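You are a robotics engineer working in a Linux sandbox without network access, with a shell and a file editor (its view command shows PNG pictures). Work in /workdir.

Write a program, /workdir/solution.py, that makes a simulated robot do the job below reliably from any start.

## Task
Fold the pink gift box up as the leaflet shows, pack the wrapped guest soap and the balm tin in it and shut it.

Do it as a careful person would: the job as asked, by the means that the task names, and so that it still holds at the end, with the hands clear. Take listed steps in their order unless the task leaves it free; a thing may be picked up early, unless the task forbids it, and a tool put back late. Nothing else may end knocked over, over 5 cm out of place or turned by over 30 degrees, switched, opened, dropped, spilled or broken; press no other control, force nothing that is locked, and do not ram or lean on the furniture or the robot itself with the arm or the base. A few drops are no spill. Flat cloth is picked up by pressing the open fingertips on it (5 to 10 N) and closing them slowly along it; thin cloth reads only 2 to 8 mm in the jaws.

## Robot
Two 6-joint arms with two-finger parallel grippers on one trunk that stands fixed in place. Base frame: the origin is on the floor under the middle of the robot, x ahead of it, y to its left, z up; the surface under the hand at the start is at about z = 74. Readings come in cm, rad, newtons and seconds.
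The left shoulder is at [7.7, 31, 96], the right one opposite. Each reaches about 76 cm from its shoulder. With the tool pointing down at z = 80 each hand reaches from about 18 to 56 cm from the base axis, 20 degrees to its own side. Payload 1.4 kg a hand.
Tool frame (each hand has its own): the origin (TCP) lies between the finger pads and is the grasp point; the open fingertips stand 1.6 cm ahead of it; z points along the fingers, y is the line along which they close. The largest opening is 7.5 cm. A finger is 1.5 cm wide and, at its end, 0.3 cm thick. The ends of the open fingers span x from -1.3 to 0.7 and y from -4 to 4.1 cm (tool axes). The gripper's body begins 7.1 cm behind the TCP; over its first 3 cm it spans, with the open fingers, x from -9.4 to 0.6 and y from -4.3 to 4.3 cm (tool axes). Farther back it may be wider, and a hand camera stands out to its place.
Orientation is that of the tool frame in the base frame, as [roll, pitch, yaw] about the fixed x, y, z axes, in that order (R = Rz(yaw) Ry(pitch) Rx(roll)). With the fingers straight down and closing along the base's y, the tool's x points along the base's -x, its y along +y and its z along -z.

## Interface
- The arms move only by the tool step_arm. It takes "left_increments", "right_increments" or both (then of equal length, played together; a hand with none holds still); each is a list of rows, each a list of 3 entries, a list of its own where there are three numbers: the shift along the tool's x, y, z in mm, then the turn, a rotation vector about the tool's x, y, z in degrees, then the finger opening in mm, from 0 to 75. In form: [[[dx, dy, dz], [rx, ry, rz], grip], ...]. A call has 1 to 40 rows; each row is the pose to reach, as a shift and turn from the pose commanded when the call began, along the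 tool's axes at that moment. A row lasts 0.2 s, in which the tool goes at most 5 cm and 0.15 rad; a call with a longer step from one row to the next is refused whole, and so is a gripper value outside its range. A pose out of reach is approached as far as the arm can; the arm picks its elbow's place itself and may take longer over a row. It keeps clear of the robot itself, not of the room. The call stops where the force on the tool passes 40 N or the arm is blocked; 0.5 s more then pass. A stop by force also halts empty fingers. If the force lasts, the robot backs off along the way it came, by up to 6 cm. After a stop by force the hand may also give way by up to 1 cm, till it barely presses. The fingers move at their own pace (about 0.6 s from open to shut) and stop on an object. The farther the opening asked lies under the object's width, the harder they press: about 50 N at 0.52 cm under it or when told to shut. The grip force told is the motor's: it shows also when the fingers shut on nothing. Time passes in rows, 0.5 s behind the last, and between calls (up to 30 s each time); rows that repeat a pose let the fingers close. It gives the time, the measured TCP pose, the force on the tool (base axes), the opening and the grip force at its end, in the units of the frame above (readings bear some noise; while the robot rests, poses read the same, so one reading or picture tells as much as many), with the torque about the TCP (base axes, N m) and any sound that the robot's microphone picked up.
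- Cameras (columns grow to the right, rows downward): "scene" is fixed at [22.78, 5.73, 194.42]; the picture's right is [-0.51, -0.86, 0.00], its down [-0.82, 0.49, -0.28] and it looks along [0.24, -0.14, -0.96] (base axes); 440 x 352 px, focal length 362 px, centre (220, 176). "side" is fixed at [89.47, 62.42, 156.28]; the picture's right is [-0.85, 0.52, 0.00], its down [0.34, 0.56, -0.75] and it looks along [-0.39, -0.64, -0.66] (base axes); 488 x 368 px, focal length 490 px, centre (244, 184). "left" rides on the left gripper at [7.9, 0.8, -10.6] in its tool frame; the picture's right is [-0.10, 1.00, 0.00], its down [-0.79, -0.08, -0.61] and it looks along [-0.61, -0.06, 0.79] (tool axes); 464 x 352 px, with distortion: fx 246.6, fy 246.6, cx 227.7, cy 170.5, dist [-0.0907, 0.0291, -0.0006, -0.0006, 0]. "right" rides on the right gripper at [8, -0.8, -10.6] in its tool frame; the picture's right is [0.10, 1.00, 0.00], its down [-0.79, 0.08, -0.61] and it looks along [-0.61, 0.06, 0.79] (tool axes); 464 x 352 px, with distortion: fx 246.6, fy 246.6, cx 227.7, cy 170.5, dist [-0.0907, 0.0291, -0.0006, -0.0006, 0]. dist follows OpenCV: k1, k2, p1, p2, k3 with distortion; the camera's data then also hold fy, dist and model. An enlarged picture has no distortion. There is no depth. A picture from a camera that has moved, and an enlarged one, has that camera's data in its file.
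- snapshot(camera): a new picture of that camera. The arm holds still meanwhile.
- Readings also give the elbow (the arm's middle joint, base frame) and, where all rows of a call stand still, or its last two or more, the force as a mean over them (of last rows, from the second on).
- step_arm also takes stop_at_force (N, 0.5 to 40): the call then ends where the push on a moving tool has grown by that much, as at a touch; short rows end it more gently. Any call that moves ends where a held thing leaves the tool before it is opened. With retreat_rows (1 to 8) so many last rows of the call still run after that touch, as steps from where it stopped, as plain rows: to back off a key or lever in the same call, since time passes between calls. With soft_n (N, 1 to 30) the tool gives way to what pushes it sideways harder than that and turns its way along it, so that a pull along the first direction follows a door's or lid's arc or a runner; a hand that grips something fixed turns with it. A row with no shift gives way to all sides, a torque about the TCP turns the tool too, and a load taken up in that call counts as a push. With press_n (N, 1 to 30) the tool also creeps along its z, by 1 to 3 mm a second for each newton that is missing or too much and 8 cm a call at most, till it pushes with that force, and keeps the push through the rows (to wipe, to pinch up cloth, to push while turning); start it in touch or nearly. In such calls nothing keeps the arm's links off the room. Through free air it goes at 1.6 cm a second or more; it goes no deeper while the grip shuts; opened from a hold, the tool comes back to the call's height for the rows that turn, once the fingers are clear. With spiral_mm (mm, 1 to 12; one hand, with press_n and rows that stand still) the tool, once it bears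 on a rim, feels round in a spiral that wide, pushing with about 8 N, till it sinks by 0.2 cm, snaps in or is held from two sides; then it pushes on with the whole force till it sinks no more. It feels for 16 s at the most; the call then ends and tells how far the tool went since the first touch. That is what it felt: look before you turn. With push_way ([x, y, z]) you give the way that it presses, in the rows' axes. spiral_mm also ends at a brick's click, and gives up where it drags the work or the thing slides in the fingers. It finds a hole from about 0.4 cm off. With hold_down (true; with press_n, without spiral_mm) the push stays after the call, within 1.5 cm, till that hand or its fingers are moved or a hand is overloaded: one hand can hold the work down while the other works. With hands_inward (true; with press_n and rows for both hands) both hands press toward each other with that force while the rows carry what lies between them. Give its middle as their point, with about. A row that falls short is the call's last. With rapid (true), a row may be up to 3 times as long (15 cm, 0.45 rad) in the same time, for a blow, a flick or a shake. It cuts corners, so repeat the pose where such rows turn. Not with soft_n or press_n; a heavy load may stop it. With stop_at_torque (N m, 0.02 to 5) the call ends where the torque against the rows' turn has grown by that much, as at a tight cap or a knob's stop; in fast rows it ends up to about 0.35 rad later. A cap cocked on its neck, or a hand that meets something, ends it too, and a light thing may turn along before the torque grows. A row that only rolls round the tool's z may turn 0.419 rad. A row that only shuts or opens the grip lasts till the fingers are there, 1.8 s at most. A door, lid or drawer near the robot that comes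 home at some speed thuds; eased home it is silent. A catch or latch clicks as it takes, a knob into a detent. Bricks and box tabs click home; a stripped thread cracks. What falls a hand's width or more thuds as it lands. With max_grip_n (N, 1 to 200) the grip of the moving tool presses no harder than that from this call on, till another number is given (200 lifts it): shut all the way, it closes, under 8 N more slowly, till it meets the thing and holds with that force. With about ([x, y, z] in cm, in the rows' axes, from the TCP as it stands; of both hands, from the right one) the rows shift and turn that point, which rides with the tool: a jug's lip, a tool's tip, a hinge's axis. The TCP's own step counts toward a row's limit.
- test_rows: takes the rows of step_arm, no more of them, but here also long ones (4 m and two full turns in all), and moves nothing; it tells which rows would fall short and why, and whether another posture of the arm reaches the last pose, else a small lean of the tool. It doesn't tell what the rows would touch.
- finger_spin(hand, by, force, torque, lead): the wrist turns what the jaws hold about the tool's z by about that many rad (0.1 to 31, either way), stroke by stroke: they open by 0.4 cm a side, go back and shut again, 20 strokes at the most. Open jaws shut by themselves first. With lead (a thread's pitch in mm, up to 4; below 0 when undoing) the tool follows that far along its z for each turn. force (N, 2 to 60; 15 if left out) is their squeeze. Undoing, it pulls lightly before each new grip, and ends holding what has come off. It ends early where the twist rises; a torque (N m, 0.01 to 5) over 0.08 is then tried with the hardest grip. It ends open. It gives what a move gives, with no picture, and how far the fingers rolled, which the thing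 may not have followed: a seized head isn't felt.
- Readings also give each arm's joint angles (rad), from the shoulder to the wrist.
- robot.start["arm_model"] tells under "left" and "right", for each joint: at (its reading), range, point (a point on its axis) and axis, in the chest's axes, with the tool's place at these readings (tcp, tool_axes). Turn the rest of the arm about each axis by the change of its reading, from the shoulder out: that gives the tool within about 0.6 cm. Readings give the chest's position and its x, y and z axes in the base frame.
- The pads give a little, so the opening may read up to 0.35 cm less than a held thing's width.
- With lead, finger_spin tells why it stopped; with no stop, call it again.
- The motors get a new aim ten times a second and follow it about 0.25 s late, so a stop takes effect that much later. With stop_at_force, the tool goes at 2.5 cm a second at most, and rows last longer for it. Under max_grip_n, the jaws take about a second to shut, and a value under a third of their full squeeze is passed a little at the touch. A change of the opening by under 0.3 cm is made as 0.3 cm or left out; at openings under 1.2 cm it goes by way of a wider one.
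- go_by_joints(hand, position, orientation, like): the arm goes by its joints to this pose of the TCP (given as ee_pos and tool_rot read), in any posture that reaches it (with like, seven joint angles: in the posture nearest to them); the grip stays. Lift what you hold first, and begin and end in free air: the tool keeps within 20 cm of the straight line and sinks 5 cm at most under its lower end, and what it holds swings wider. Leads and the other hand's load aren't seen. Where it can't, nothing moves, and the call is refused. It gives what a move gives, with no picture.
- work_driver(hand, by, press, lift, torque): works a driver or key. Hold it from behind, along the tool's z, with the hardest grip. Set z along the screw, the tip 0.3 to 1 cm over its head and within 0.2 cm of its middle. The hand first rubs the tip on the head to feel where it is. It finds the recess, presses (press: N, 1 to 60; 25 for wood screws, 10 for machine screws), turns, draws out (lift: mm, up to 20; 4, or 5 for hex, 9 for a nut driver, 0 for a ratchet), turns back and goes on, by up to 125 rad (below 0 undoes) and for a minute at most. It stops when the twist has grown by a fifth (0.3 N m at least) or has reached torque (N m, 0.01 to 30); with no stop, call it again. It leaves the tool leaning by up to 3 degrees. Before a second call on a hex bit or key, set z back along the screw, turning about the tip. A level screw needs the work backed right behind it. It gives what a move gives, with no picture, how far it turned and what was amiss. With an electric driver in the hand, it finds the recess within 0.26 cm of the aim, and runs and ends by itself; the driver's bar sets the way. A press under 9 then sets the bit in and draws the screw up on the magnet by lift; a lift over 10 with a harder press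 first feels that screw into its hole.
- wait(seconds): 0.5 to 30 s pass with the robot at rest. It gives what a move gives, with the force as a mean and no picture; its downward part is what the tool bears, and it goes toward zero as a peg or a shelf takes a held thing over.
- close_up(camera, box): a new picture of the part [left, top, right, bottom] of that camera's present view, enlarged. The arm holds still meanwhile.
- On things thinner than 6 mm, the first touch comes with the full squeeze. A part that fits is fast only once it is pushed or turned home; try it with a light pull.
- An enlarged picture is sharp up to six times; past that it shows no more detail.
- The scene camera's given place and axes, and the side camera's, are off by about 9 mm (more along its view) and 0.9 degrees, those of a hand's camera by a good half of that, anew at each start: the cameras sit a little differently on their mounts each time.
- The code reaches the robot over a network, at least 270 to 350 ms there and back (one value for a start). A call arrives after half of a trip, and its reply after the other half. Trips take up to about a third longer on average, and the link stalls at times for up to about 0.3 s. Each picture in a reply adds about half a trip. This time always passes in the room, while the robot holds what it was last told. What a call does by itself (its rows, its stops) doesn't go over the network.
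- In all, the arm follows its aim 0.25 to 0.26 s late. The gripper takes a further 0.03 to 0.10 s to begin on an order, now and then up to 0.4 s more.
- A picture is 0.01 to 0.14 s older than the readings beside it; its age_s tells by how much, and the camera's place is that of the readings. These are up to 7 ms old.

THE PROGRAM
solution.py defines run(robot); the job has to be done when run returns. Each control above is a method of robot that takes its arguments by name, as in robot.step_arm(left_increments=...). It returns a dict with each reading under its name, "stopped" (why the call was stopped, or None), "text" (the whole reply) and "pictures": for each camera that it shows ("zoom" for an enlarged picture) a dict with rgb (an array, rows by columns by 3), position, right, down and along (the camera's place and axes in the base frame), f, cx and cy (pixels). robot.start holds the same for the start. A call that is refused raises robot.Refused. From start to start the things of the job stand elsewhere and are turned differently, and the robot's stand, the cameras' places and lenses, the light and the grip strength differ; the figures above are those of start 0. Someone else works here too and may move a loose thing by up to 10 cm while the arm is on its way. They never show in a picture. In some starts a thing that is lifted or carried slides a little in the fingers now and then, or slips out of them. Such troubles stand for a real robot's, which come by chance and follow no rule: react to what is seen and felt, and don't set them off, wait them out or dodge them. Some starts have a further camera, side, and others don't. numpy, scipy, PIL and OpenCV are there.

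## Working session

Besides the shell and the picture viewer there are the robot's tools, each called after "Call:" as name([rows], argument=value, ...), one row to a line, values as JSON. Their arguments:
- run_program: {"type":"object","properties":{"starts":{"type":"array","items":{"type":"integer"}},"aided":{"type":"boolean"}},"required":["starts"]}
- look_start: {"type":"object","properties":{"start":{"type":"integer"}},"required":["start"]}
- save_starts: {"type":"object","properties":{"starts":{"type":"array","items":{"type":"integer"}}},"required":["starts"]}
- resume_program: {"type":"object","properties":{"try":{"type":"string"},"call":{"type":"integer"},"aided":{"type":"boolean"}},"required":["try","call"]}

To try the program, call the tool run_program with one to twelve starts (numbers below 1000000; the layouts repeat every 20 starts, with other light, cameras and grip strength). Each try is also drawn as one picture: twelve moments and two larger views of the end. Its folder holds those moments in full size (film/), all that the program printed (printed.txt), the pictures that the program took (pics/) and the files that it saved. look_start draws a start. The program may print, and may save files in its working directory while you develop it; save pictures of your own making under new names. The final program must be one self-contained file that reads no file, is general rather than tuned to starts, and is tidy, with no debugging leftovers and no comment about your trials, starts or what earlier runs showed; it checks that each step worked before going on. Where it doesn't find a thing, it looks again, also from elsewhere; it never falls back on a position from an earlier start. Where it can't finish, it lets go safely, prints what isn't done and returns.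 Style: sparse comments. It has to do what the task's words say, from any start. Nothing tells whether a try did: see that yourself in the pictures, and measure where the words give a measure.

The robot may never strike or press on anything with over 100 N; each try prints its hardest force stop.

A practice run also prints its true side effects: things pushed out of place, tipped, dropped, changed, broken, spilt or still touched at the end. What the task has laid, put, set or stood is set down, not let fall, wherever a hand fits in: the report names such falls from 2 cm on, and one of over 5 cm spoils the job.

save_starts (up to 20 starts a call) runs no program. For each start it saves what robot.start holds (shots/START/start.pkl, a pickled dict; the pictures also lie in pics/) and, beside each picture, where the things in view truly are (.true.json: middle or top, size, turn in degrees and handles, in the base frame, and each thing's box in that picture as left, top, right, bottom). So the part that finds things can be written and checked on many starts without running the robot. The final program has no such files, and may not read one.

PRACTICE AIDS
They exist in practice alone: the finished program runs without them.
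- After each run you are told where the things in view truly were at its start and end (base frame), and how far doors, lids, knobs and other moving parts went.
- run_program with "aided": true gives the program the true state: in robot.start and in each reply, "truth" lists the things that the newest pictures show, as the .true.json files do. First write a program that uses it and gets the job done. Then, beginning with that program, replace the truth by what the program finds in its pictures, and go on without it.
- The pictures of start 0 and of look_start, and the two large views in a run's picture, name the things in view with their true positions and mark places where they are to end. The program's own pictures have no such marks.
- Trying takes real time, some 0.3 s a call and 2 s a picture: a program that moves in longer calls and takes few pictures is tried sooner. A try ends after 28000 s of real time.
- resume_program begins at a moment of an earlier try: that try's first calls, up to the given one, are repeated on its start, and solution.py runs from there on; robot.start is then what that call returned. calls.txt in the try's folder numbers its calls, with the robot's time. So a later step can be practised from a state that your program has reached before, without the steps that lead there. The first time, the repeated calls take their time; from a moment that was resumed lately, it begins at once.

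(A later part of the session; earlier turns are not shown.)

```bash
cd /workdir && cat src/70_job.py src/90_run.py
```

```text
# ---------------------------------------------------------------- handling the box


def paced(poses, grips, paces):
    """Steps along a row of poses, at a pace for each leg."""
    time = np.cumsum([0] + [row_count(A, B, pace, 7) + 1e-6 for A, B, pace in zip(poses, poses[1:], paces)])
    marks = np.interp(np.linspace(0, time[-1], int(time[-1]) + 2)[1:], time, np.arange(len(time))) - 1e-9
    return [Step(blend(poses[int(m)], poses[int(m) + 1], m % 1), grips[int(m) + 1]) for m in marks]


class Task:
    """A hand's ways, and where, how hard and during how many of them the other hand holds the box down."""

    def __init__(self, worker, ways, spots=None, held=None, force=17.0):
        self.worker, self.ways, self.spots, self.held, self.force = worker, ways, spots, held, force


class Bench:
    """Knows the state of the box, moves it about and works on it with both hands."""

    def __init__(self, rig, blank, table):
        self.rig, self.table, self.holds = rig, table, {}
        self.state = self.seen = {**dict.fromkeys(NAMES[1:], 0.0), **blank}
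        self.left, self.right = rig.arms
        self.left.table = self.right.table = table

    def hand(self, k):
        return self.left if k > 0 else self.right

    def expect(self, **changes):
        self.state = {**self.state, **changes}

    def at(self, place):
        return {**self.state, **dict(zip(PLACE, place))}

    def in_the_way(self, arm):
        other = self.rig.other(arm)
        return swept(other, [other.step])

    def go(self, arm, goal):
        """Takes a hand through the air to a step."""
        for margin in 0.5, 1.5, 2.5:
            grip, others = min(arm.step.grip, goal.grip), self.in_the_way(arm) + (0, 0, 0, margin)
            leave, across, arrive = route(arm, arm.step, goal, grip, self.state, others)
            grips = [arm.step.grip] * len(leave) + [grip] * (len(across) - 1) + [goal.grip] * 2
            rows = paced(leave + across + arrive[:1], grips, [1.2] * (len(leave) - 1) + [3.2] * (len(across) + 1))
            if self.rig.play({arm: rows + rows[-1:] * 2}, free=True) and self.settle(arm, arrive[1:], goal):
                return
        raise Trouble('the %s arm could not get where it was sent' % arm.name)

    def has_route(self, arm, goal, other_step):
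        try:
            return bool(route(arm, arm.step, goal, 0, self.state, swept(self.rig.other(arm), [other_step]) + (0, 0, 0, 0.5)))
        except Trouble:
            return False

    def settle(self, arm, poses, goal):
        for _ in range(3):
            if not poses and norm((arm.now() - goal.pose)[:3, 3]) < 0.3:
                break
            if not self.rig.move({arm: [Step(T, goal.grip) for T in poses or [goal.pose]]}, pace=1.2, free=True):
                return False
            poses = []
        return True

    def rest(self, *arms):
        for arm in arms:
            goal = self.rig.rest_pose(arm)
            if norm(goal.pose - arm.step.pose) > 1:
                self.go(arm, goal)

    def go_first(self, arm, goal):
        """Takes a hand to a step, where need be after the other hand has made way."""
        if robot_room(arm, goal.pose[None], goal.grip, self.in_the_way(arm))[2] < 0.6:
            self.rest(self.rig.other(arm))
        self.go(arm, goal)

    def overhead(self, margin):
        points = np.concatenate(panel_corners(self.state) + panel_corners(self.seen))
        centre = (points.min(0) + points.max(0)) / 2
        return self.rig.look_down(centre, margin + 1.8 * norm(points - centre, axis=1).max())

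    def track(self, views, free):
        """The state that the views show, and whether it explains them."""
        tracker = Tracker(views, self.seen, self.state, free, self.table)
        state = tracker.run()
        return state, tracker.misfit(state) < 0.07

    def loose(self):
        """The panels that may have moved since they were last seen."""
        return NAMES[1:]

    def observe(self):
        """Looks at the box from above and from both sides."""
        for margin in 25, 70, 40, 70:
            free = [name for name in self.loose() if abs(self.state[name] - self.seen[name]) > 8]
            glimpse, clear = self.track([self.overhead(margin)], free)
            if clear or margin > 25:
                place = {key: glimpse[key] for key in PLACE}
                self.state, self.seen = {**self.state, **place}, {**self.seen, **place}
            points = np.concatenate(panel_corners(self.state) + panel_corners(self.seen))
            watching = []
            for arm in 2 * sorted(self.rig.arms, key=lambda arm: -arm.step.pose[2, 3]):
                if arm not in watching:
                    try:
                        self.watch(arm, points, -60 * arm.side)
                        watching.append(arm)
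                    except Trouble:
                        self.back_off()
            state, clear = self.track([self.overhead(10), *map(self.rig.look, watching)], self.loose())
            if clear and (abs(place_of(state) - place_of(self.state)) < (6, 6, 25)).all():
                self.state = self.seen = state
                return
        raise Trouble('the box was not seen clearly')

    def watch(self, arm, points, heading, slope=42):
        self.go(arm, watch_step(arm, points, self.state, self.in_the_way(arm), self.rig.scene_pose[:3, 3], heading, slope))

    def has_moved(self, least=0.6):
        """Whether the box is seen from above to have left its place, which is then brought up to date."""
        state, _ = self.track([self.overhead(20)], ['lid'] if self.state['back'] > 50 else [])
        if (abs(place_of(state) - place_of(self.state)) < least * np.array([1, 1, 4])).all():
            return False
        self.state = self.seen = state
        return True

    def confirm(self):
        if self.has_moved():
            raise Trouble('the box has moved')

    def footing(self, places):
        """The room that the box leaves at each place to other things, to the robot and to the table's edge."""
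        points = place_points(panel_frames(self.at((0, 0, 0))), RIM_PANEL, np.c_[RIM_UV, 0 * RIM_PANEL])[::5] - TABLE * UP
        axes = np.array([box_axes(self.at(place)) for place in places])
        points, floor = spread(axes, points), spread(axes, OUTLINES[0])
        return np.min([self.table.gap(points, 1.0).min(1) / 3, (points[..., 0].min(1) - 9) / 3,
                       block_gap(points, BEAM).min(1) / 2, (1 - self.table.outside(0, floor).max(1)) / 3], 0)

    def between(self, place):
        now = place_of(self.state)
        return [self.at(p) for p in np.linspace(now, place, 3 + int(abs(place[2] - now[2]) / 15))]

    def drag(self, place):
        """Slides the blank toward a place with a fingertip of each hand."""
        now = place_of(self.state)
        legs = np.ceil(abs(place[2] - now[2]) / 52)
        if legs > 1:
            stops = cuboid(range(28, 46, 2), range(-30, -5, 3), (now[2] + (place[2] - now[2]) / legs,))
            room = [self.footing(np.r_[np.linspace(now, stop, 5)[1:], np.linspace(stop, place, 5)[1:]]) for stop in stops]
            place = stops[np.argmin(strain(np.transpose(room)) + 0.01 * np.sum((stops[:, :2] - (38, -21)) ** 2, 1))]
        states = self.between(place + (0, 0, np.clip(place[2] - now[2], -9, 9)))
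        spots = np.array([(0, 19), (0, -19), (0, 12), (0, -12), (0, 0), (-9, 11), (-9, -11), (-9, 0),
                          (9, 11), (9, -11), (9, 0), (18, 4), (18, -4), (26, 0)])
        spots = spots[spots[:, 0] <= (0 if self.state['back'] > 5 else 30)]
        spots = spots[spots[:, 0] >= (0 if self.state['front'] > 5 else -30)]
        tracks = np.array([apply(box_axes(state), np.c_[spots, np.zeros(len(spots))]) for state in states])
        overhang = np.maximum(0, 2 + self.table.outside(0, tracks).max(0))
        awkward = [np.maximum(0, norm(tracks - arm.shoulder, axis=-1).max(0) - 60) + np.maximum(0, 27 - tracks[..., 0].min(0))
                   + 3 * overhang for arm in self.rig.arms]
        apart = tracks[:, :, None] - tracks[:, None]
        score = (2 * np.minimum(norm(apart[0], axis=-1), 26) + np.minimum(apart[..., 1].min(0), 16)
                 - 3 * (awkward[0][:, None] + awkward[1]))
        best = (-np.inf, None)
        for pair in np.argsort(-score, axis=None)[:8]:
            paths, others, least = {}, None, np.inf
            for arm, i in zip(self.rig.arms, np.unravel_index(pair, score.shape)):
                paths[arm], room = choose(arm, drag_ways(states, spots[i]), others)
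                others, least = swept(arm, paths[arm][::2]), min(least, room.min())
            if least > best[0]:
                least -= not self.has_route(self.right, paths[self.right][0], paths[self.left][0])
            best = max(best, (least, paths), key=lambda option: option[0])
            if least > 0.7:
                break
        self.go_first(self.left, best[1][self.left][0])
        self.go(self.right, best[1][self.right][0])
        self.confirm()
        self.state = self.at(place)
        self.must(best[1], pace=1.0)

    def carry(self, place):
        """Slides the box toward a place by its front wall, as far as one grip will do."""
        states = self.between(place)
        states[1:] = [{**state, 'front': 90} for state in states[1:]]
        poses = np.array([np.concatenate([wall_grips(state, v) for v in (-4, 0, 4)]) for state in states])
        options = []
        for arm in self.rig.arms:
            room = np.array([rooms(arm, p, 2.5, [state]) for p, state in zip(poses, states)])
            room = np.minimum.accumulate(np.minimum(room, rooms(arm, off_wall(states[0]) @ poses[0], 2.5, states[:1])))
            worth = np.arange(len(states))[:, None] / len(states) - 3 * strain(room.transpose(1, 0, 2))
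            n, i = np.unravel_index(np.argmax(worth[1:]), worth[1:].shape)
            options.append((worth[n + 1, i], arm, poses[:n + 2, i]))
        _, arm, poses = max(options, key=lambda option: option[0])
        self.rest(self.rig.other(arm))
        self.go(arm, Step(off_wall(self.state) @ poses[0], 2.5))
        self.confirm()
        self.must({arm: [Step(poses[0], 2.5)]}, pace=1.0)
        self.must({arm: [Step(poses[0], 0)]}, hold=4)
        self.state = states[len(poses) - 1]
        self.must({arm: [Step(T) for T in poses]}, pace=1.2, turn=4, hold=2)
        self.must({arm: [*[Step(poses[-1], 2.5)] * 4, Step(off_wall(self.state) @ poses[-1])]})

    def plan(self, task):
        """The worker's steps, the holder's step and the room that they leave."""
        steps, room = choose(task.worker, task.ways)
        if task.spots is None:
            return steps, None, room
        states = sorted((way.states[0] for way in task.ways[:task.held]), key=lambda state: sum(state.values()))
        states = list({tuple(round(state[name] / 25) for name in NAMES[1:]): state for state in states}.values())
        holder, pinch = self.rig.other(task.worker), np.ndim(task.spots) == 1
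        way, options = (pinch_way if pinch else hold_way)(states, task.spots, task.force), []
        for turn in range(3):
            if turn:
                steps, room = choose(task.worker, task.ways, swept(holder, [hold]), task.held)
            others = swept(task.worker, steps[:task.held])
            (hold,), hold_room = choose(holder, [way if pinch or not turn else varied(way, hold.pose)], others)
            options.append((steps, hold, np.r_[room, hold_room]))
            if hold_room.min() > 0.8:
                break
        return min(options, key=lambda option: strain(option[2].min(0)))

    def ease(self, tasks, place):
        """The least room that the tasks have with the box at a place."""
        return min((self.plan(task)[2] + (0, 0, 0.25, 0.5)).min() for task in tasks(self.at(place)))

    def station(self, tasks, usual):
        """A place near the usual one at which the tasks have room, and that room."""
        offsets = cuboid(range(-8, 9, 2), range(-12, 13, 3), range(-36, 37, 12))
        places = usual + offsets
        cost = 0.12 * np.sum((offsets / (4, 6, 14)) ** 2, 1) + strain(self.footing(places)[None])
        keep = np.argsort(cost)[:220]
        places, cost = places[keep], cost[keep]
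        moves = np.array([box_axes(self.at(place)) for place in places]) @ inv(box_axes(self.at(places[0])))
        for task in tasks(self.at(places[0])):
            steps = self.plan(task)[0][::3]
            room = robot_room(task.worker, (moves[:, None] @ [step.pose for step in steps]).reshape(-1, 4, 4), 4.0, None)
            cost += 0.3 * strain(room.reshape(3, len(places), -1).min(2))
        best = (-np.inf, None)
        for attempt in range(20):
            place = places[np.argmin(cost)]
            room = min(self.ease(tasks, place), self.footing([place])[0])
            best = max(best, (room - 0.02 * norm((place - usual) / (4, 6, 14)), place), key=lambda option: option[0])
            if room > 0.6 or attempt > 5 and best[0] > 0.28:
                break
            cost += np.exp(-np.sum(((places - place) / (3, 4, 14)) ** 2, 1)) * (1 + 100 * (places == place).all(1))
        return best

    def bring(self, tasks, usual):
        """Moves the box till the tasks have room."""
        goal = None
        for _ in range(9):
            now = place_of(self.state)
            room = self.ease(tasks, now) if abs(now[2] - usual[2]) < 42 else -9
            if room > 0.5 and (abs(now - usual) < (9, 13, 12)).all():
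                return
            if goal is None:
                best, goal = self.station(tasks, np.array(usual, float))
            if room > best - 0.15 or room > 0.5 and abs(now[2] - goal[2]) < 9 or (abs(now - goal) < (0.8, 1, 3)).all():
                return
            (self.carry if self.state['front'] > 50 else self.drag)(goal)
            self.observe()
        raise Trouble('the box could not be moved into reach')

    def must(self, paths, **options):
        """Moves the hands; card that slips out from between the fingers is no reason to stop."""
        for _ in range(3):
            if self.rig.move(paths, **options):
                return
            if 'left the tool' not in self.rig.stopped or 'max_grip_n' in options:
                break
            paths = {arm: path[-1:] for arm, path in paths.items()}
        raise Trouble('a move was cut short')

    def begin(self, task):
        """Plans a task, brings both hands to it and holds the box down; returns the worker's steps."""
        holder = self.rig.other(task.worker)
        steps, hold, _ = self.plan(task)
        if np.ndim(task.spots) == 2:
            path = [Step(shift(z=2.5) @ hold.pose, 0), Step(hold.pose), hold]
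            self.leave = [Step(hold.pose), Step(shift(*1.5 * (UP - hold.pose[:3, 2])) @ hold.pose)]
        else:
            T = on_panel(self.state, 'front', 0, 0) @ inv(on_panel({**self.state, 'front': 89.3}, 'front', 0, 0)) @ hold.pose
            hold.grip = 0
            path = [Step(off_wall(self.state) @ T, 2.5), Step(T), *[Step(T, 0)] * 4, Step(hold.pose), hold]
            self.leave = [Step(hold.pose), *[Step(hold.pose, 2)] * 3, Step(shift(z=3.6) @ hold.pose)]
        self.go_first(holder, path[0])
        self.confirm()
        self.holds = {holder: hold}
        self.must({holder: path[1:]}, pace=0.8)
        if np.ndim(task.spots) == 1:
            self.expect(front=89.3)
        before = box_axes(self.state)
        if self.has_moved(0.3):
            steps = [step.placed(box_axes(self.state) @ inv(before)) for step in steps]
            if norm((box_axes(self.state) - before) * (15, 15, 0, 1)) > 4:
                raise Trouble('the box has moved')
        self.go(task.worker, steps[0])
        return steps[1:]

    def follow(self, worker, steps, pace=0.8, feel=False):
        """Plays the worker's steps, and takes them back if it is held up; with feel, its push grows where it lags."""
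        scale, trail = 1.0, [Step(worker.now(), worker.step.grip)]
        for step in steps:
            step = Step(step.pose, step.grip, scale * step.force, scale * step.torque)
            level = step.force * (1, 1, 0)
            brace = -level * max(0, 1 - 4 / (norm(level) + 1e-6))
            paths = {holder: [hold.push(brace, hold.pose[:3, 3])] for holder, hold in self.holds.items()}
            try:
                self.must({worker: [step], **paths}, pace=pace, hold=0)
                lag = (step.pose - worker.now())[:3, 3]
                if norm(lag) > 4.5 or worker.width > step.grip + 1.5:
                    raise Trouble('the %s hand was held up' % worker.name)
            except Trouble:
                self.state = {**self.seen, **{key: self.state[key] for key in PLACE}}
                self.rig.move({worker: [Step(worker.now(), worker.width + 0.2)] + trail[::-1]}, pace=pace)
                raise
            trail.append(Step(worker.now(), max(step.grip, worker.width)))
            if feel and norm(step.force) > 1:
                way = step.force / norm(step.force)
                lead = (worker.told(step.pose, step.force, step.torque) - worker.told(step.pose, 0 * UP, 0 * UP))[:3, 3]
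                scale = np.clip(scale + 0.5 * (lag @ way) / max(lead @ way, 1.5), 0.6, 1.4)

    def let_go(self):
        for holder in self.holds:
            self.must({holder: self.leave})
        self.holds = {}

    def work(self, task, feel=False, **result):
        steps = self.begin(task)
        self.expect(**result)
        self.follow(task.worker, steps, feel=feel)
        self.let_go()

    def back_off(self):
        """Takes both hands clear after a motion was cut short."""
        for holder in self.holds:
            self.rig.move({holder: self.leave})
        self.holds = {}
        for arm in self.rig.arms:
            grip = min(arm.width + 1.2, 7.5) if arm.width > arm.step.grip + 0.15 else arm.step.grip
            self.rig.play({arm: [Step(arm.now(), grip)] * 4})
            path = way_out(arm, arm.now(), grip, self.state, self.in_the_way(arm))
            self.rig.move({arm: [Step(T) for T in path]}, pace=1.0, hold=2, free=True)


def survey(rig):
    """Calibrates the robot and maps the table; returns the blank's place and the map."""
    first = rig.look_down()
    for _ in range(4):
        rig.rest()
        blank = Calibration(rig).run()
        if blank:
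            first.T = rig.scene_pose
            return blank, Table([first, rig.look_down()], blank)
        first = rig.look_down()
    raise Trouble('the flat box was not found')


def run(robot):
    rig, job = Rig(robot), None
    try:
        job = Job(rig, *survey(rig))
        job.run()
        print('The box is folded, packed and shut.')
    except (Trouble, robot.Refused) as trouble:
        print('Not done: %s.' % trouble, 'Still to do: %s.' % (job.remaining() if job else 'everything'))
    if job:
        job.withdraw()
```

```bash
cd /workdir && cat src/20_box.py src/55_plan.py
```

```text
# ---------------------------------------------------------------- the box
# Box axes: u toward the lid, v to the left, z up. A state holds the floor's
# x, y and yaw and, under each panel's name, the fold of its crease in degrees.

CARD = 0.3
SIDES = {1: 'L', -1: 'R'}
PLACE = ('x', 'y', 'yaw')


def make_panels():
    """Each panel's parent, a point on its crease, the crease's axis and its outline in the flat blank."""
    def flip(points, su, sv):
        return [(su * u, sv * v) for u, v in points]

    ear = [(5.95, 8.5), (5.95, 13.25), (6.4, 13.65), (10.7, 13.65), (12.15, 11.1), (12.25, 8.5)]
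    wing = [(12.6, 7.7), (12.85, 8.8), (13.5, 10.1), (14.5, 11.4), (15.8, 12.55), (17.3, 13.55),
            (20.5, 13.55), (22.5, 7.7)]
    outer = [(-5.78, 8.82), (5.78, 8.82), (5.78, 15.63), (-5.78, 15.63)]
    top = [(-5.35, 15.63), (5.35, 15.63), (5.35, 16.32), (-5.35, 16.32)]
    inner = [(-5.35, 16.32), (5.35, 16.32), (5.1, 23.0), (-5.1, 23.0)]
    corner = [(27.4 + 2 * sin(a), 5.3 + 2 * cos(a)) for a in (0, 30, 60, 90)]
    notch = [(-12.45 + 1.05 * sin(a), 1.05 * cos(a)) for a in (0, 45, 90, 135, 180)]
    panels = {
        'floor': (None, (0, 0), (1, 0), [(-5.65, -8.82), (5.65, -8.82), (5.65, 8.82), (-5.65, 8.82)]),
        'front': ('floor', (-5.65, 0), (0, 1), [(-5.65, -8.5), (-5.65, 8.5), (-12.45, 8.5), *notch, (-12.45, -8.5)]),
        'back': ('floor', (5.65, 0), (0, -1), [(5.65, -8.5), (5.65, 8.5), (12.45, 8.5), (12.45, -8.5)]),
        'lid': ('back', (12.45, 0), (0, -1), [(12.45, -7.75), (12.45, 7.75), (23.3, 7.75), (23.3, -7.75)]),
        'tuck': ('lid', (23.3, 0), (0, -1), [(23.3, -7.3), (23.3, 7.3), *corner, *flip(corner, 1, -1)[::-1]])}
    for k, side in SIDES.items():
        panels['front ear' + side] = ('front', (0, 8.5 * k), (k, 0), flip(ear, -1, k))
        panels['back ear' + side] = ('back', (0, 8.5 * k), (k, 0), flip(ear, 1, k))
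        panels['wing' + side] = ('lid', (0, 7.7 * k), (k, 0), flip(wing, 1, k))
        panels['outer' + side] = ('floor', (0, 8.82 * k), (k, 0), flip(outer, 1, k))
        panels['top' + side] = ('outer' + side, (0, 15.63 * k), (k, 0), flip(top, 1, k))
        panels['inner' + side] = ('top' + side, (0, 16.32 * k), (k, 0), flip(inner, 1, k))
    return panels


PANELS = make_panels()
NAMES = list(PANELS)
OUTLINES = [np.c_[p[3], np.zeros(len(p[3]))] for p in PANELS.values()]


def hinge(pivot, axis):
    """The generator of turns about a line."""
    K = np.zeros((4, 4))
    K[:3, :3], K[:3, 3] = np.cross(np.eye(3), axis), np.cross(pivot, axis)
    return K


def turned(K, angle):
    angle = np.radians(angle)[..., None, None]
    return np.eye(4) + np.sin(angle) * K + (1 - np.cos(angle)) * (K @ K)


HINGES = {name: hinge((*pivot, 0), (*axis, 0)) for name, (_, pivot, axis, _) in PANELS.items()}
SPINDLE = hinge((0, 0, 0), (0, 0, 1))


def place_of(state):
    return np.array([state[key] for key in PLACE])


def box_axes(state):
    x, y, yaw = np.broadcast_arrays(*(state[key] for key in PLACE))
    T = turned(SPINDLE, yaw)
    T[..., 0, 3], T[..., 1, 3], T[..., 2, 3] = x, y, TABLE
    return T


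def panel_frames(state):
    """For each panel, the map from the flat blank to the base frame; a state of arrays gives many at once."""
    frames = {None: box_axes(state) @ shift(z=CARD / 2)}
    for name, (parent, *_) in PANELS.items():
        frames[name] = frames[parent] @ turned(HINGES[name], state.get(name, 0))
    return np.stack(np.broadcast_arrays(*(frames[name] for name in NAMES)), -3)


def panel_corners(state):
    return [apply(T, outline) for T, outline in zip(panel_frames(state), OUTLINES)]


def make_rim(spacing=0.5):
    """Points along all outlines and slots: their panels, places and outward normals."""
    rows = []
    for i, outline in enumerate(OUTLINES):
        poly = outline[:, :2]
        after = np.roll(poly, -1, 0)
        turn = np.sign(np.sum(poly[:, 0] * after[:, 1] - poly[:, 1] * after[:, 0]))
        for a, b in zip(poly, after):
            t = (b - a) / norm(b - a)
            n = max(1, int(norm(b - a) / spacing))
            rows += [[i, *(a + (k + 0.5) / n * (b - a)), turn * t[1], -turn * t[0]] for k in range(n)]
    for u in (-2.93, 2.93):
        for v in (-8.17, 8.17):
            for du in (-0.7, -0.35, 0, 0.35, 0.7):
                rows += [[0, u + du, v + 0.23, 0, -1], [0, u + du, v - 0.23, 0, 1]]
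            rows += [[0, u + 1.17, v, -1, 0], [0, u - 1.17, v, 1, 0]]
    rows = np.array(rows)
    return rows[:, 0].astype(int), rows[:, 1:3], rows[:, 3:5]


def half_planes(outline):
    hull = cv2.convexHull(np.float32(outline[:, :2]))[:, 0].astype(float)
    t = np.roll(hull, -1, 0) - hull
    n = np.c_[t[:, 1], -t[:, 0]] / norm(t, axis=1)[:, None]
    n *= np.sign(np.sum(n * (hull - hull.mean(0)), 1))[:, None]
    return n, np.sum(n * hull, 1)


RIM_PANEL, RIM_UV, RIM_OUT = make_rim()
BOUNDS = [half_planes(outline) for outline in OUTLINES]


# ---------------------------------------------------------------- choosing hand poses
# Each kind of room is scored so that 1 is ample and 0 is none.

UP = np.array([0, 0, 1.0])
TURNS = np.array([rz(azimuth) @ ry(-tilt) @ rz(spin - azimuth) @ DOWN
                  for tilt, n in ((0, 1), (12, 6), (24, 12), (36, 16), (48, 20), (60, 24), (72, 24))
                  for azimuth in np.arange(n) * 360 / n for spin in range(0, 360, 18)])


def any_turn(point):
    poses = np.tile(shift(*point), (len(TURNS), 1, 1))
    poses[:, :3, :3] = TURNS
    return poses


def card_gap(points, state):
    columns = np.ascontiguousarray(points.reshape(-1, 3).T, np.float32)
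    square = np.full(columns.shape[1], np.inf, np.float32)
    for T, (normals, limits) in zip(inv(panel_frames(state)), BOUNDS):
        planes = np.float32(np.r_[T[2:3], normals @ T[:2] - limits[:, None] * T[3]])
        beyond = planes[:, :3] @ columns + planes[:, 3:]
        square = np.minimum(square, beyond[0] ** 2 + beyond[1:].max(0).clip(0) ** 2)
    return np.sqrt(square).reshape(points.shape[:-1]) - CARD / 2


def block_gap(points, block):
    middle, half = block.mean(0), np.ptp(block, axis=0) / 2
    return np.sqrt(sum((abs(points[..., i] - middle[i]) - half[i]).clip(0) ** 2 for i in range(3)))


def robot_room(arm, poses, grip, others):
    """The room that each pose leaves to the joints' limits, to the robot's trunk and to other things."""
    centres, radii = arm.balls(poses, grip)
    mirrored = np.concatenate([centres[:, :-4, :1], abs(centres[:, :-4, 1:2]), centres[:, :-4, 2:]], -1)
    trunk = np.min([block_gap(mirrored, block) for block in (TRUNK, SHOULDER, MAST)], 0) - radii[:-4]
    things = np.full(len(poses), 2.0)
    if others is not None:
        sizes = np.ceil(others[:, 3] / 0.5) * 0.5
        distance = np.min([cKDTree(others[sizes == size, :3]).query(centres, distance_upper_bound=size + 10)[0] - size
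                           for size in np.unique(sizes)], 0)
        things = np.minimum(((distance - radii).min(1) - 0.5) / 2.5, 2)
    things = np.minimum(things, (arm.table.gap(centres) - radii).min(1) / 2)
    return np.array([arm.joints(poses)[1] / 0.25, (trunk.min(1) - 0.5) / 3, things])


def rooms(arm, poses, grip, states, others=None, spare=0.0, force=0 * UP):
    """As robot_room, and also the room to the card and the table."""
    room = robot_room(arm, arm.told(poses, force, 0 * UP), grip, others)
    if norm(force) > 1:
        room = np.minimum(room, robot_room(arm, poses, grip, others))
        room[0] = np.minimum(room[0], (0.36 - arm.give(arm.joints(poses)[0], force, 0 * UP)[1]) / 0.1)
    centres, radii = arm.balls(poses, grip)
    hand = hand_balls(grip)
    behind = np.r_[-hand[:, 2], [20] * (len(radii) - len(hand))]
    gap = np.min([centres[..., 2] - TABLE] + [card_gap(centres, state) for state in states], 0) - radii
    card = (gap + 0.3 * (spare == 0)) / (np.clip(0.15 * behind, 0.2, 1.5) + spare)
    return np.r_[room, [card[:, (behind > 1.2) | (spare > 0)].min(1)]]


def strain(room):
    return np.exp(-3 * np.clip(room, -3, 1.3)).sum(0)


class Way:
    """A stage of a motion: the poses that would do, the box's states meanwhile, the opening and the pushes."""

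    def __init__(self, poses, states, grip=0.0, pushes=(), turn=28.0, extra=0.0):
        self.poses, self.states, self.grip, self.pushes, self.turn = np.array(poses), states, grip, pushes, turn
        self.force = sum((force for force, _ in pushes), 0 * UP)
        self.extra = extra + 0.01 * norm(np.cross(self.poses[:, :3, 2], self.force), axis=1)

    def step(self, T):
        step = Step(T, self.grip)
        for force, point in self.pushes:
            step = step.push(force, T[:3, 3] if point is None else point)
        return step


def choose(arm, ways, others=None, count=None):
    """The steps through the ways that leave the most room, and those rooms; the others stay for so many ways."""
    stages = []
    for way in ways:
        room = arm.joints(way.poses)[1]
        keep = (room > 0.03) | (len(room) < 100) | (room == room.max())
        poses, spare = way.poses[keep], 0.6 * (not stages and len(ways) > 1)
        others = None if len(stages) == count else others
        room = rooms(arm, poses, way.grip, way.states, others, spare, way.force)
        total, link = strain(room) + way.extra[keep], None
        if stages:
            before, _, so_far, _ = stages[-1]
            trace = before[:, :3, :3].reshape(-1, 9) @ poses[:, :3, :3].reshape(-1, 9).T
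            angle = np.degrees(np.arccos(np.clip((trace - 1) / 2, -1, 1)))
            sums = so_far[:, None] + 0.003 * angle + 0.1 * np.maximum(angle - way.turn, 0) ** 2
            total, link = total + sums.min(0), sums.argmin(0)
        stages.append((poses, room, total, link))
    i, steps, report = np.argmin(total), [], []
    for way, (poses, room, _, link) in zip(ways[::-1], stages[::-1]):
        steps.insert(0, way.step(poses[i]))
        report.insert(0, room[:, i])
        i = None if link is None else link[i]
    return steps, np.array(report)


def varied(way, T):
    """The way with a pose turned a little about the fingertips in many ways."""
    poses = np.tile(T, (250, 1, 1))
    poses[1:, :3, :3] = rmat(np.random.default_rng(0).normal(0, 0.11, (249, 3))) @ T[:3, :3]
    return Way(poses, way.states, way.grip, way.pushes)


def swept(arm, steps):
    """The balls of an arm at all these steps, thinned out."""
    balls = []
    for step in steps:
        centres, radii = arm.balls(np.array([step.pose, arm.told(step.pose, step.force, step.torque)]), step.grip)
        balls += [np.c_[c, radii] for c in centres]
    balls = np.concatenate(balls)
    return balls[np.unique(np.round(balls / (1.5, 1.5, 1.5, 0.7)), axis=0, return_index=True)[1]]


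def crossings(paths, grip, state):
    """Whether the fingers pass through the card anywhere along each of these rows of poses."""
    balls = hand_balls(grip)
    points, crossed = spread(paths, balls[balls[:, 2] > -6, :3]), np.zeros(len(paths), bool)
    for T, (normals, limits) in zip(panel_frames(state), BOUNDS):
        local = (points - T[:3, 3]) @ T[:3, :3]
        a, b = local[:, :-1], local[:, 1:]
        at = np.nonzero(a[..., 2] * b[..., 2] < 0)
        met = a[at] + (b[at] - a[at]) * (a[at][:, 2] / (a[at][:, 2] - b[at][:, 2]))[:, None]
        crossed[at[0][(met[:, :2] @ normals.T - limits).max(1) < 0.4]] = True
    return crossed


def way_out(arm, T, grip, state, others):
    """Poses that lead from T into open air on a few straight lines, with the most room."""
    best = [(0.0, [T])]
    for length in 2, 3, 5:
        if rooms(arm, best[0][1][-1][None], grip, [state], others, 4.0)[2:].min() > 0.9:
            break
        paths = []
        for _, (*_, end) in best:
            moves = np.r_[BALL[BALL[:, 2] >= 0], [-end[:3, 2]], 0.6 * BALL[BALL[:, 2] >= 0] - end[:3, 2]]
            moves *= length / norm(moves, axis=1)[:, None]
            shares = np.linspace(0, 1, 4)
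            for turn in np.r_[[0 * UP], 0.05 * length * np.array([np.cross(UP, end[:3, 2])])]:
                paths += [[pose(R @ end[:3, :3], end[:3, 3] + t * move) for t, R in zip(shares, rmat(np.outer(shares, turn)))]
                          for move in moves]
        paths = np.array(paths)
        room = rooms(arm, paths[:, 1:].reshape(-1, 4, 4), grip, [state], others, length / 3)
        cost = (strain(room) + 3 * (room[0] < 0.15) + 30 * np.clip(0.2 - room[3], 0, 0.5)).reshape(-1, 3) @ (1, 1, 2)
        cost += 20 * crossings(paths, grip, state) - 0.01 * (paths[:, -1, :3, 3] - T[:3, 3]) @ (UP - T[:3, 2])
        cost += np.repeat([cost for cost, _ in best], len(paths) // len(best))
        best = [(cost[i], best[i * len(best) // len(paths)][1] + [paths[i, -1]]) for i in np.argsort(cost)[:5]]
    return best[0][1]


def route(arm, start, goal, grip, state, others):
    """Poses that lead through the air from one step to another."""
    leave, arrive = (way_out(arm, step.pose, step.grip, state, others) for step in (start, goal))
    qa, qb = arm.joints(leave[-1])[0], arm.joints(arrive[-1])[0]
    t = np.linspace(0, 1, 17)[1:-1, None]
    random, bends, best = np.random.default_rng(0), np.zeros((1, 2, 6)), None
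    for scatter in (0.5, 0.4, 0.25, 0.15, 0.1):
        qs = qa + t * (qb - qa) + bends[:, :1] * np.sin(np.pi * t) + bends[:, 1:] * np.sin(2 * np.pi * t)
        poses = arm.chain(np.clip(qs, arm.range[:, 0] + 0.15, arm.range[:, 1] - 0.15).reshape(-1, 6))[0] @ TIP
        room = rooms(arm, poses, grip, [state], others, 1.5)
        room, poses = room.reshape(4, len(bends), -1), poses.reshape(len(bends), -1, 4, 4)
        room[0] *= 3
        room[3, crossings(poses, grip, state), 0] = -0.5
        i = np.argmin(strain(room).sum(1) + 0.2 * (bends ** 2).sum((1, 2)))
        best, least = poses[i], room[1:, i].min()
        if least > 0.75:
            break
        bends = bends[i] + scatter * random.normal(size=(40, 2, 6)) * (np.arange(40) > 0)[:, None, None] * [[1], [0.4]]
    if least < 0.2:
        raise Trouble('no free way was found for the %s arm' % arm.name)
    return leave, list(best), arrive[::-1]


def watch_step(arm, points, state, others, scene_eye, heading, slope=42):
    """A step from which the hand's camera sees the points, and that leaves the scene camera's view of them free."""
    centre = (points.min(0) + points.max(0)) / 2
    ideal = 15 + 1.25 * norm(points - centre, axis=1).max()
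    eye = inv(TIP) @ arm.mount
    sight = eye[:3, :3] @ (0, -sin(14), cos(14))
    miss = np.degrees(np.arccos(np.clip(TURNS @ sight @ (rz(heading) @ ry(slope))[:, 0], -1, 1)))
    near, distances = np.argsort(miss)[:500], ideal * np.array([0.8, 1, 1.2])
    poses = np.concatenate([any_turn(centre)[near] @ shift(*-(eye[:3, 3] + d * sight)) for d in distances])
    cost = np.tile((miss[near] / 35) ** 2, 3) + np.repeat([0.2, 0, 0.15], len(near))
    keep = np.argsort(cost + 10 * np.maximum(0, 0.2 - arm.joints(poses)[1]))[:300]
    poses, cost = poses[keep], cost[keep]
    centres, radii = arm.balls(poses, 7.5)
    rays = points[::1 + len(points) // 24] - scene_eye
    rays /= norm(rays, axis=1)[:, None]
    aside = np.sum((centres - scene_eye) ** 2, -1)[..., None] - ((centres - scene_eye) @ rays.T) ** 2
    hidden = (aside < (radii[:, None] + 1.5) ** 2).any(1).mean(1)
    return Step(poses[np.argmin(cost + 3 * hidden + 4 * strain(rooms(arm, poses, 7.5, [state], others, 4.0)))], 7.5)
```

```bash
cd /workdir && cat dev.py ex/go.py ex/full.py mk.sh && cat lg.py | head -40
```

```text
# ---- development harness (not part of the final program)
import pickle, os, sys, time
np.set_printoptions(precision=2, suppress=True, linewidth=170)
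GIFT_NAMES = {'soap': 'wrapped guest soap', 'tin': 'balm tin'}
def say(*a, **k):
    with open('log.txt', 'a') as f: print(*a, **k, file=f)
class Spy:
    def __init__(s, robot):
        s._r = robot; s.start = robot.start; s.Refused = robot.Refused; s.n = 0; s.T = {}; s.log = []; s.clock = 0; s.seen(robot.start)
    def seen(s, r):
        for t in r.get('truth', []) or []: s.T[t['name'].replace('pink gift box', 'box').strip()] = dict(t, n=s.n)
        s.clock = r.get('clock', s.clock)
    def __getattr__(s, name):
        def f(**kw):
            r = getattr(s._r, name)(**kw); s.n += 1; s.seen(r); s.last = r
            if name in ('step_arm', 'wait'):
                for l in r['text'].split('\n'):
                    if l.strip() and not l.startswith(('clock', 'left_', 'right_', 'chest', 'right joints', 'left joints')) and 'so far' not in l: say(f' [{s.n}]>>', l.replace('out of reach, approached as far as the arm can','OOR').replace('; the commanded pose is now the measured one','')[:110], end=' ')
            if 'box' in s.T:
                with open('trace.txt', 'a') as f: f.write(f"{s.n} {s.clock:.0f} {name} " + fmt(s.truth()) + ''.join(' | %s %s %.0f' % (k[-4:], np.array(s.T[k]['centre']), s.T[k]['yaw']) for k in GIFT_NAMES.values() if k in s.T) + ''.join(' | %s w%.2f g%.0f %s' % (a, r.get(a + '_width', 0), r.get(a + '_gripper_force', 0), np.array(r.get(a + '_ee_pos', [0])).round(1)) for a in ('left', 'right')) + '\n')
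            return r
        return f
    def angles(s):
        short = lambda k: k[4:].replace('left ', 'L').replace('right ', 'R').replace(' wall', '').replace('wall ', '').replace('front ear', 'fe').replace('back ear', 'be').replace('lid ', '').replace(' flap', '')
        return ' '.join(f"{short(k)}={t['now']:.0f}" + ('?' if t['n'] < s.n - 1 else '') for k, t in s.T.items() if 'now' in t and abs(t['now']) > .7)
    def truth(s):
        b = s.T['box']; st = dict(x=b['centre'][0], y=b['centre'][1], yaw=wrap(b['yaw'] + 90))
        for k, t in s.T.items():
            if 'now' in t:
                w = k[4:].split(); side = {'left': 'L', 'right': 'R'}.get(w[0], '')
                if side: w = w[1:]
                nm = ' '.join(w[:2]) if 'ear' in w else 'top' if 'top' in w else 'wing' if 'wing' in w else 'tuck' if 'tuck' in w else w[0]
                if nm + side in PANELS: st[nm + side] = t['now']
        F = panel_frames(dict(st, x=0, y=0, yaw=0)); A = [0j]; B = [complex(*b['centre'][:2])]
        for k, i, c in (('lid', 'lid', (17.92, 0)), ('left inner wall', 'innerL', (0, 19.66)), ('right inner wall', 'innerR', (0, -19.66)), ('left outer wall', 'outerL', (0, 12.24)), ('right outer wall', 'outerR', (0, -12.24)), ('front wall', 'front', (-9.05, 0)), ('back wall', 'back', (9.05, 0))):
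            t = s.T.get('box ' + k)
            if t and t['n'] == b['n'] and i in ('outerL', 'outerR', 'front', 'back'): A.append(complex(*apply(F[NAMES.index(i)], (*c, 0))[:2])); B.append(complex(*t['centre'][:2]))
        if len(A) > 2:
            A = np.array(A); B = np.array(B); r = np.sum((B - B.mean()) * np.conj(A - A.mean())); st['yaw'] += np.clip(wrap(np.degrees(np.angle(r)) - st['yaw']), -.5, .5)
        return st
    def box(s):
        st = s.truth(); T = s.T['gauge']['T'] @ box_axes(st)
        return dict(st, x=T[0, 3], y=T[1, 3], yaw=np.degrees(np.arctan2(T[1, 0], T[0, 0])))
    def set_gauge(s, box): s.T['gauge'] = dict(T=box_axes(box) @ inv(box_axes(s.truth())))
def freeze(o):
    d = dict(o.__dict__); d.pop('robot', None); d.pop('rig', None); d.pop('table', None); return d
def ck_key(rig): return ' '.join('%.2f' % v for a in rig.arms for v in np.insert(a.q, 2, 0))
def checkpoint(name, rig, **extra):
    arms = [dict(freeze(a), step=a.step.__dict__) for a in rig.arms]
    d = {k: v for k, v in freeze(rig).items() if k not in ('left', 'right', 'arms')}
    pickle.dump(dict(arms=arms, rig=d, extra=extra, n=rig.robot.n, T=rig.robot.T), open(f'ck_{name}.pkl', 'wb'))
    open(f'ck_{name}.key', 'w').write(ck_key(rig))
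    pass
def restore(path, robot):
    c = pickle.load(open(path, 'rb')); rig = Rig.__new__(Rig); rig.__dict__.update(c['rig']); rig.robot = robot
    arms = []
    for d in c['arms']:
        a = Arm.__new__(Arm); a.__dict__.update(d); a.step = Step(**a.step); a.skews = np.cross(np.eye(3), a.axes[:, None]); arms.append(a)
    rig.left, rig.right = rig.arms = tuple(arms); robot.n = c['n']; robot.T = {**c['T'], **robot.T}
    return rig, c['extra']
def tipin(arm, state): return (inv(box_axes(state)) @ arm.now())[:3, 3]
def fmt(st): return ' '.join(f'{k}={v:.1f}' if k in ('x', 'y', 'yaw') else f'{k}={v:.0f}' for k, v in st.items() if abs(v) > .7)
def tell(steps, room, state=None, every=1):
    B = inv(box_axes(state)) if state else np.eye(4)
    for s, r in list(zip(steps, room))[::every]:
        T = B @ s.pose; z = T[:3, 2]; tilt = np.degrees(np.arccos(-z[2])); az = np.degrees(np.arctan2(z[1], z[0]))
        S = (rz(az) @ ry(-tilt) @ DOWN).T @ T[:3, :3]
        print('  p%5.1f%6.1f%5.1f az%5.0f tilt%3.0f spin%5.0f' % (*T[:3, 3], az, tilt, np.degrees(np.arctan2(S[1, 0], S[0, 0]))), np.minimum(r, 2).round(1))
class FakeRobot:
    Refused = Exception
    def __init__(s, st): s.start = st

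def thaw(cls, d):
    o = cls.__new__(cls); o.__dict__.update(d); return o
def pack_view(v): return dict(rgb=v.rgb, T=v.T, f=v.f, dist=v.dist, cx=v.centre[0] + .5, cy=v.centre[1] + .5, hidden=v.hidden)
def unpack_view(d):
    v = View(d, d['T']); v.hidden = d['hidden']; return v
def short(k): return k.replace('front ear', 'fe').replace('back ear', 'be').replace('outer', 'o').replace('inner', 'i').replace('top', 't').replace('wing', 'w')
def diff(a, b, tol=1.5): return ' '.join(f'{k}={v:.1f}' if k in PLACE else f'{short(k)}={v:.0f}' for k, v in a.items() if abs(v - b.get(k, 0)) > (.3 if k in 'xy' else tol))
def errors(st, truth):
    e = {k: st[k] - truth[k] for k in st}
    for k in 'LR': e['top' + k] += e.pop('inner' + k)
    return ' '.join(f'{short(k)}{v:+.1f}' if k in PLACE else f'{short(k)}{v:+.0f}' for k, v in e.items() if abs(v) > (.35 if k in 'xy' else 1.3 if k == 'yaw' else 5 if k in ('front', 'back', 'lid') else 14))
class Dev(Job):
    use_truth = False; stop = None; tag = ''
    def true_state(s): return {**dict.fromkeys(NAMES[1:], 0.), **s.rig.robot.box()}
    def track(s, views, free):
        rec = dict(tag=s.tag, seen=s.seen, expected=s.state, truth=s.true_state(), views=[pack_view(v) for v in views], free=list(free))
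        st, clear = Job.track(s, views, free); n = s.rig.robot.n; bad = errors(st, rec['truth'])
        if len(views) > 1 and (bad or not clear or s.keep): pickle.dump(rec, open(f'obs_{n:04d}.pkl', 'wb'))
        if len(views) > 1 and (bad or not clear): say(f'\n   err{n}', bad, '' if clear else 'UNCLEAR', end='')
        return st, clear
    keep = False; last = None
    def observe(s):
        r = s.rig.robot; before = s.last or s.seen; Job.observe(s); truth = s.last = s.true_state()
        if s.use_truth: s.state = s.seen = truth
        say('\n  =>', diff(truth, before), f'[n{r.n} t{r.clock:.0f}]'); s.ck()
    def has_moved(s, *a):
        old = s.state; m = Job.has_moved(s, *a)
        if m: say('MOVED', (place_of(s.state) - place_of(old)).round(1), 'err', (place_of(s.state) - place_of(s.true_state())).round(1), end=' ')
        return m
    def true_gifts(s):
        r = s.rig.robot
        return {k: r.T['gauge']['T'] @ pose(rz(r.T[n]['yaw']), np.r_[r.T[n]['centre'][:2], r.T[n]['foot_top_z'][0]]) for k, n in GIFT_NAMES.items() if n in r.T}
    def spot(s, gift, views, centre, reach, cell=.25):
        ok = Job.spot(s, gift, views, centre, reach, cell); T = s.true_gifts().get(gift.name, np.eye(4))
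        say('spot', (gift.pose - T)[:2, 3].round(1) if ok else 'NONE', end=' ')
        if not ok or norm((gift.pose - T)[:2, 3]) > .7: pickle.dump(dict(name=gift.name, truth=s.true_state(), views=[pack_view(v) for v in views], gifts=s.true_gifts(), centre=centre), open(f'gift_{s.rig.robot.n:04d}.pkl', 'wb'))
        return ok
    def next_step(s):
        n = Job.next_step(s); s.tag = n and n[0].__name__ + ' ' + n[1]
        if s.stop and s.tag and s.tag.startswith(s.stop): raise Trouble('stop')
        if n and getattr(s, 'said', None) != (s.tag, s.rig.robot.n): s.said = (s.tag, s.rig.robot.n); say('#', s.tag, end=' ')
        return n
    def drag(s, place): say('drag', np.round(place), end=' '); Job.drag(s, place)
    def carry(s, place): say('carry', np.round(place), end=' '); Job.carry(s, place)
    def begin(s, task):
        room = s.plan(task)[2]; say('room', room[:-1].min(0).round(1), room[-1].round(1), end=' '); return Job.begin(s, task)
    def follow(s, worker, steps, pace=.8, feel=False):
        s.following = (worker, s.true_state()); s.lag = 0; s.wide = 0
        try: Job.follow(s, worker, steps, pace, feel)
        finally: s.following = None; say('lag%.1f' % s.lag + ('w%.1f' % s.wide) * bool(s.wide > .6), end=' ')
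    following = None
    def must(s, paths, **o):
        try: Job.must(s, paths, **o)
        finally:
            if s.following:
                t = s.true_state(); name = s.tag.split(' ', 1)[1]; keys = {'inner': ['outer' + name[-1], 'top' + name[-1], name], 'lid': ['lid', 'tuck'], 'tuck': ['lid', 'tuck']}.get(name.rstrip('LR'), [name])
                w = s.following[0]; s.lag = max(s.lag, norm((w.step.pose - w.now())[:3, 3])); s.wide = max(s.wide, w.width - w.step.grip)
                if name == 'back' and w is s.left: keys = ['back', 'lid']
                say('/'.join('%.0f' % t[k] for k in keys), end=' ')
    def back_off(s): say('\n  !! back off', end=' '); Job.back_off(s)
    def ck(s):
        d = {k: v for k, v in s.__dict__.items() if k in ('state', 'seen', 'done', 'tries')}
        checkpoint(f'{s.rig.robot.n:04d}', s.rig, job=d, gifts={k: g.pose for k, g in s.gifts.items()})
def resume(robot, path, cls=None):
    robot = Spy(robot); rig, ex = restore(glob.glob('/workdir/runs/' + path)[-1], robot)
    rig.stopped = ''; d = pickle.load(open(sorted(glob.glob('/workdir/runs/*_' + path.split('/')[0].split('_')[-1] + '/table.pkl'))[-1], 'rb')); table = Table([unpack_view(v) for v in d['views']], d['blank']); job = (cls or Dev)(rig, ex['job']['state'], table); job.__dict__.update(ex['job'])
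    for k, T in ex['gifts'].items(): job.gifts[k].pose = T
    return job
def fresh(robot, cls=None):
    robot = Spy(robot); rig = Rig(robot); T0 = globals()['Table']
    def Tab(views, blank): pickle.dump(dict(views=[pack_view(v) for v in views], blank=blank), open('table.pkl', 'wb')); return T0(views, blank)
    globals()['Table'] = Tab; blank, table = survey(rig); globals()['Table'] = T0
    robot.set_gauge(blank); say('cal', fmt(blank), 'gauge', twist(robot.T['gauge']['T']), 'n', robot.n)
    job = (cls or Dev)(rig, blank, table); job.ck(); return job
def finish(job):
    try: job.run(); print('DONE', end=' '); job.withdraw()
    except Trouble as t: print('FAILED', t, end=' ')
    print(job.tag, f't={job.rig.robot.clock:.0f} n={job.rig.robot.n} cpu={time.process_time():.0f}', {k: v for k, v in job.tries.items() if v > 1})
import glob
def auto_resume(robot, run='*', cls=None):
    q = np.array([*robot.start['left_joint angles'], *robot.start['right_joint angles']])
    fs = sorted(glob.glob(f'/workdir/runs/{run}/ck_*.key'))[::-1]; f = min(fs, key=lambda f: round(abs(np.array(open(f).read().split(), float) - q).max(), 2))
    say('resumed', f); return resume(robot, f[len('/workdir/runs/'):-3] + 'pkl', cls)
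def run(robot): finish(auto_resume(robot))
def run(robot): finish(fresh(robot))
#!/bin/bash
# mk.sh [experiment]: build solution.py
if [ -z "$1" ]; then cat src/*.py > solution.py; else (echo "import os; os.environ['OMP_NUM_THREADS']=os.environ['OPENBLAS_NUM_THREADS']='1'"; cat src/[1-9]*.py dev.py ex/$1.py) > solution.py; fi
python -m py_compile solution.py
python /workdir/lint.py
#!/usr/bin/env python
# lg.py RUNGLOB [regex|-] [width] [full]: one line per op
import sys,re,glob
pat=sys.argv[2] if len(sys.argv)>2 and sys.argv[2]!='-' else ''; W=int(sys.argv[3]) if len(sys.argv)>3 else 200; full=len(sys.argv)>4
for f in sorted(glob.glob('/workdir/runs/'+sys.argv[1].replace(':','_start')+'/log.txt')):
    t=re.sub(r'\s+',' ',open(f).read()); print('==',f.split('/')[-2])
    t=re.sub(r'\[ ','[',t); t=re.sub(r' \]',']',t); t=re.sub(r'(\d)\.(?=[ \]])',r'\1',t); t=t.replace('-0 ','0 ').replace('the arm would meet','meets')
    op=''
    for l in re.findall(r'.*?\[n\d+ t\d+\]|.+$',t):
        l=l.strip(); a,_,b=l.partition('=>')
        m=re.search(r'# (\w+ \w+( ear.)?)',l); op=m.group(1) if m else op
        if not re.search(pat,op+' '+l): continue
        if not full:
            a=re.sub(r'(?<![\[\d.-])(?:-?\d+(?:/-?\d+)* ){6,}(?![\d. -]*\])',lambda m:(lambda v:'~'+max(v,key=lambda x:sum(map(int,x.split('/'))))+'>'+v[-1]+' ')(m.group(0).split()),a)
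            a=re.sub(r'room \[([^]]*)\] \[([^]]*)\]',lambda m:'r%.1f/%.1f'%(min(map(float,m.group(1).split()[:3]+m.group(2).split()[:3])),min(float(m.group(1).split()[3]),float(m.group(2).split()[3]))),a)
        print(a[:W].replace('# ',''),'=>',re.sub(r' t\d+\]',']',b.strip())[-110:])
```

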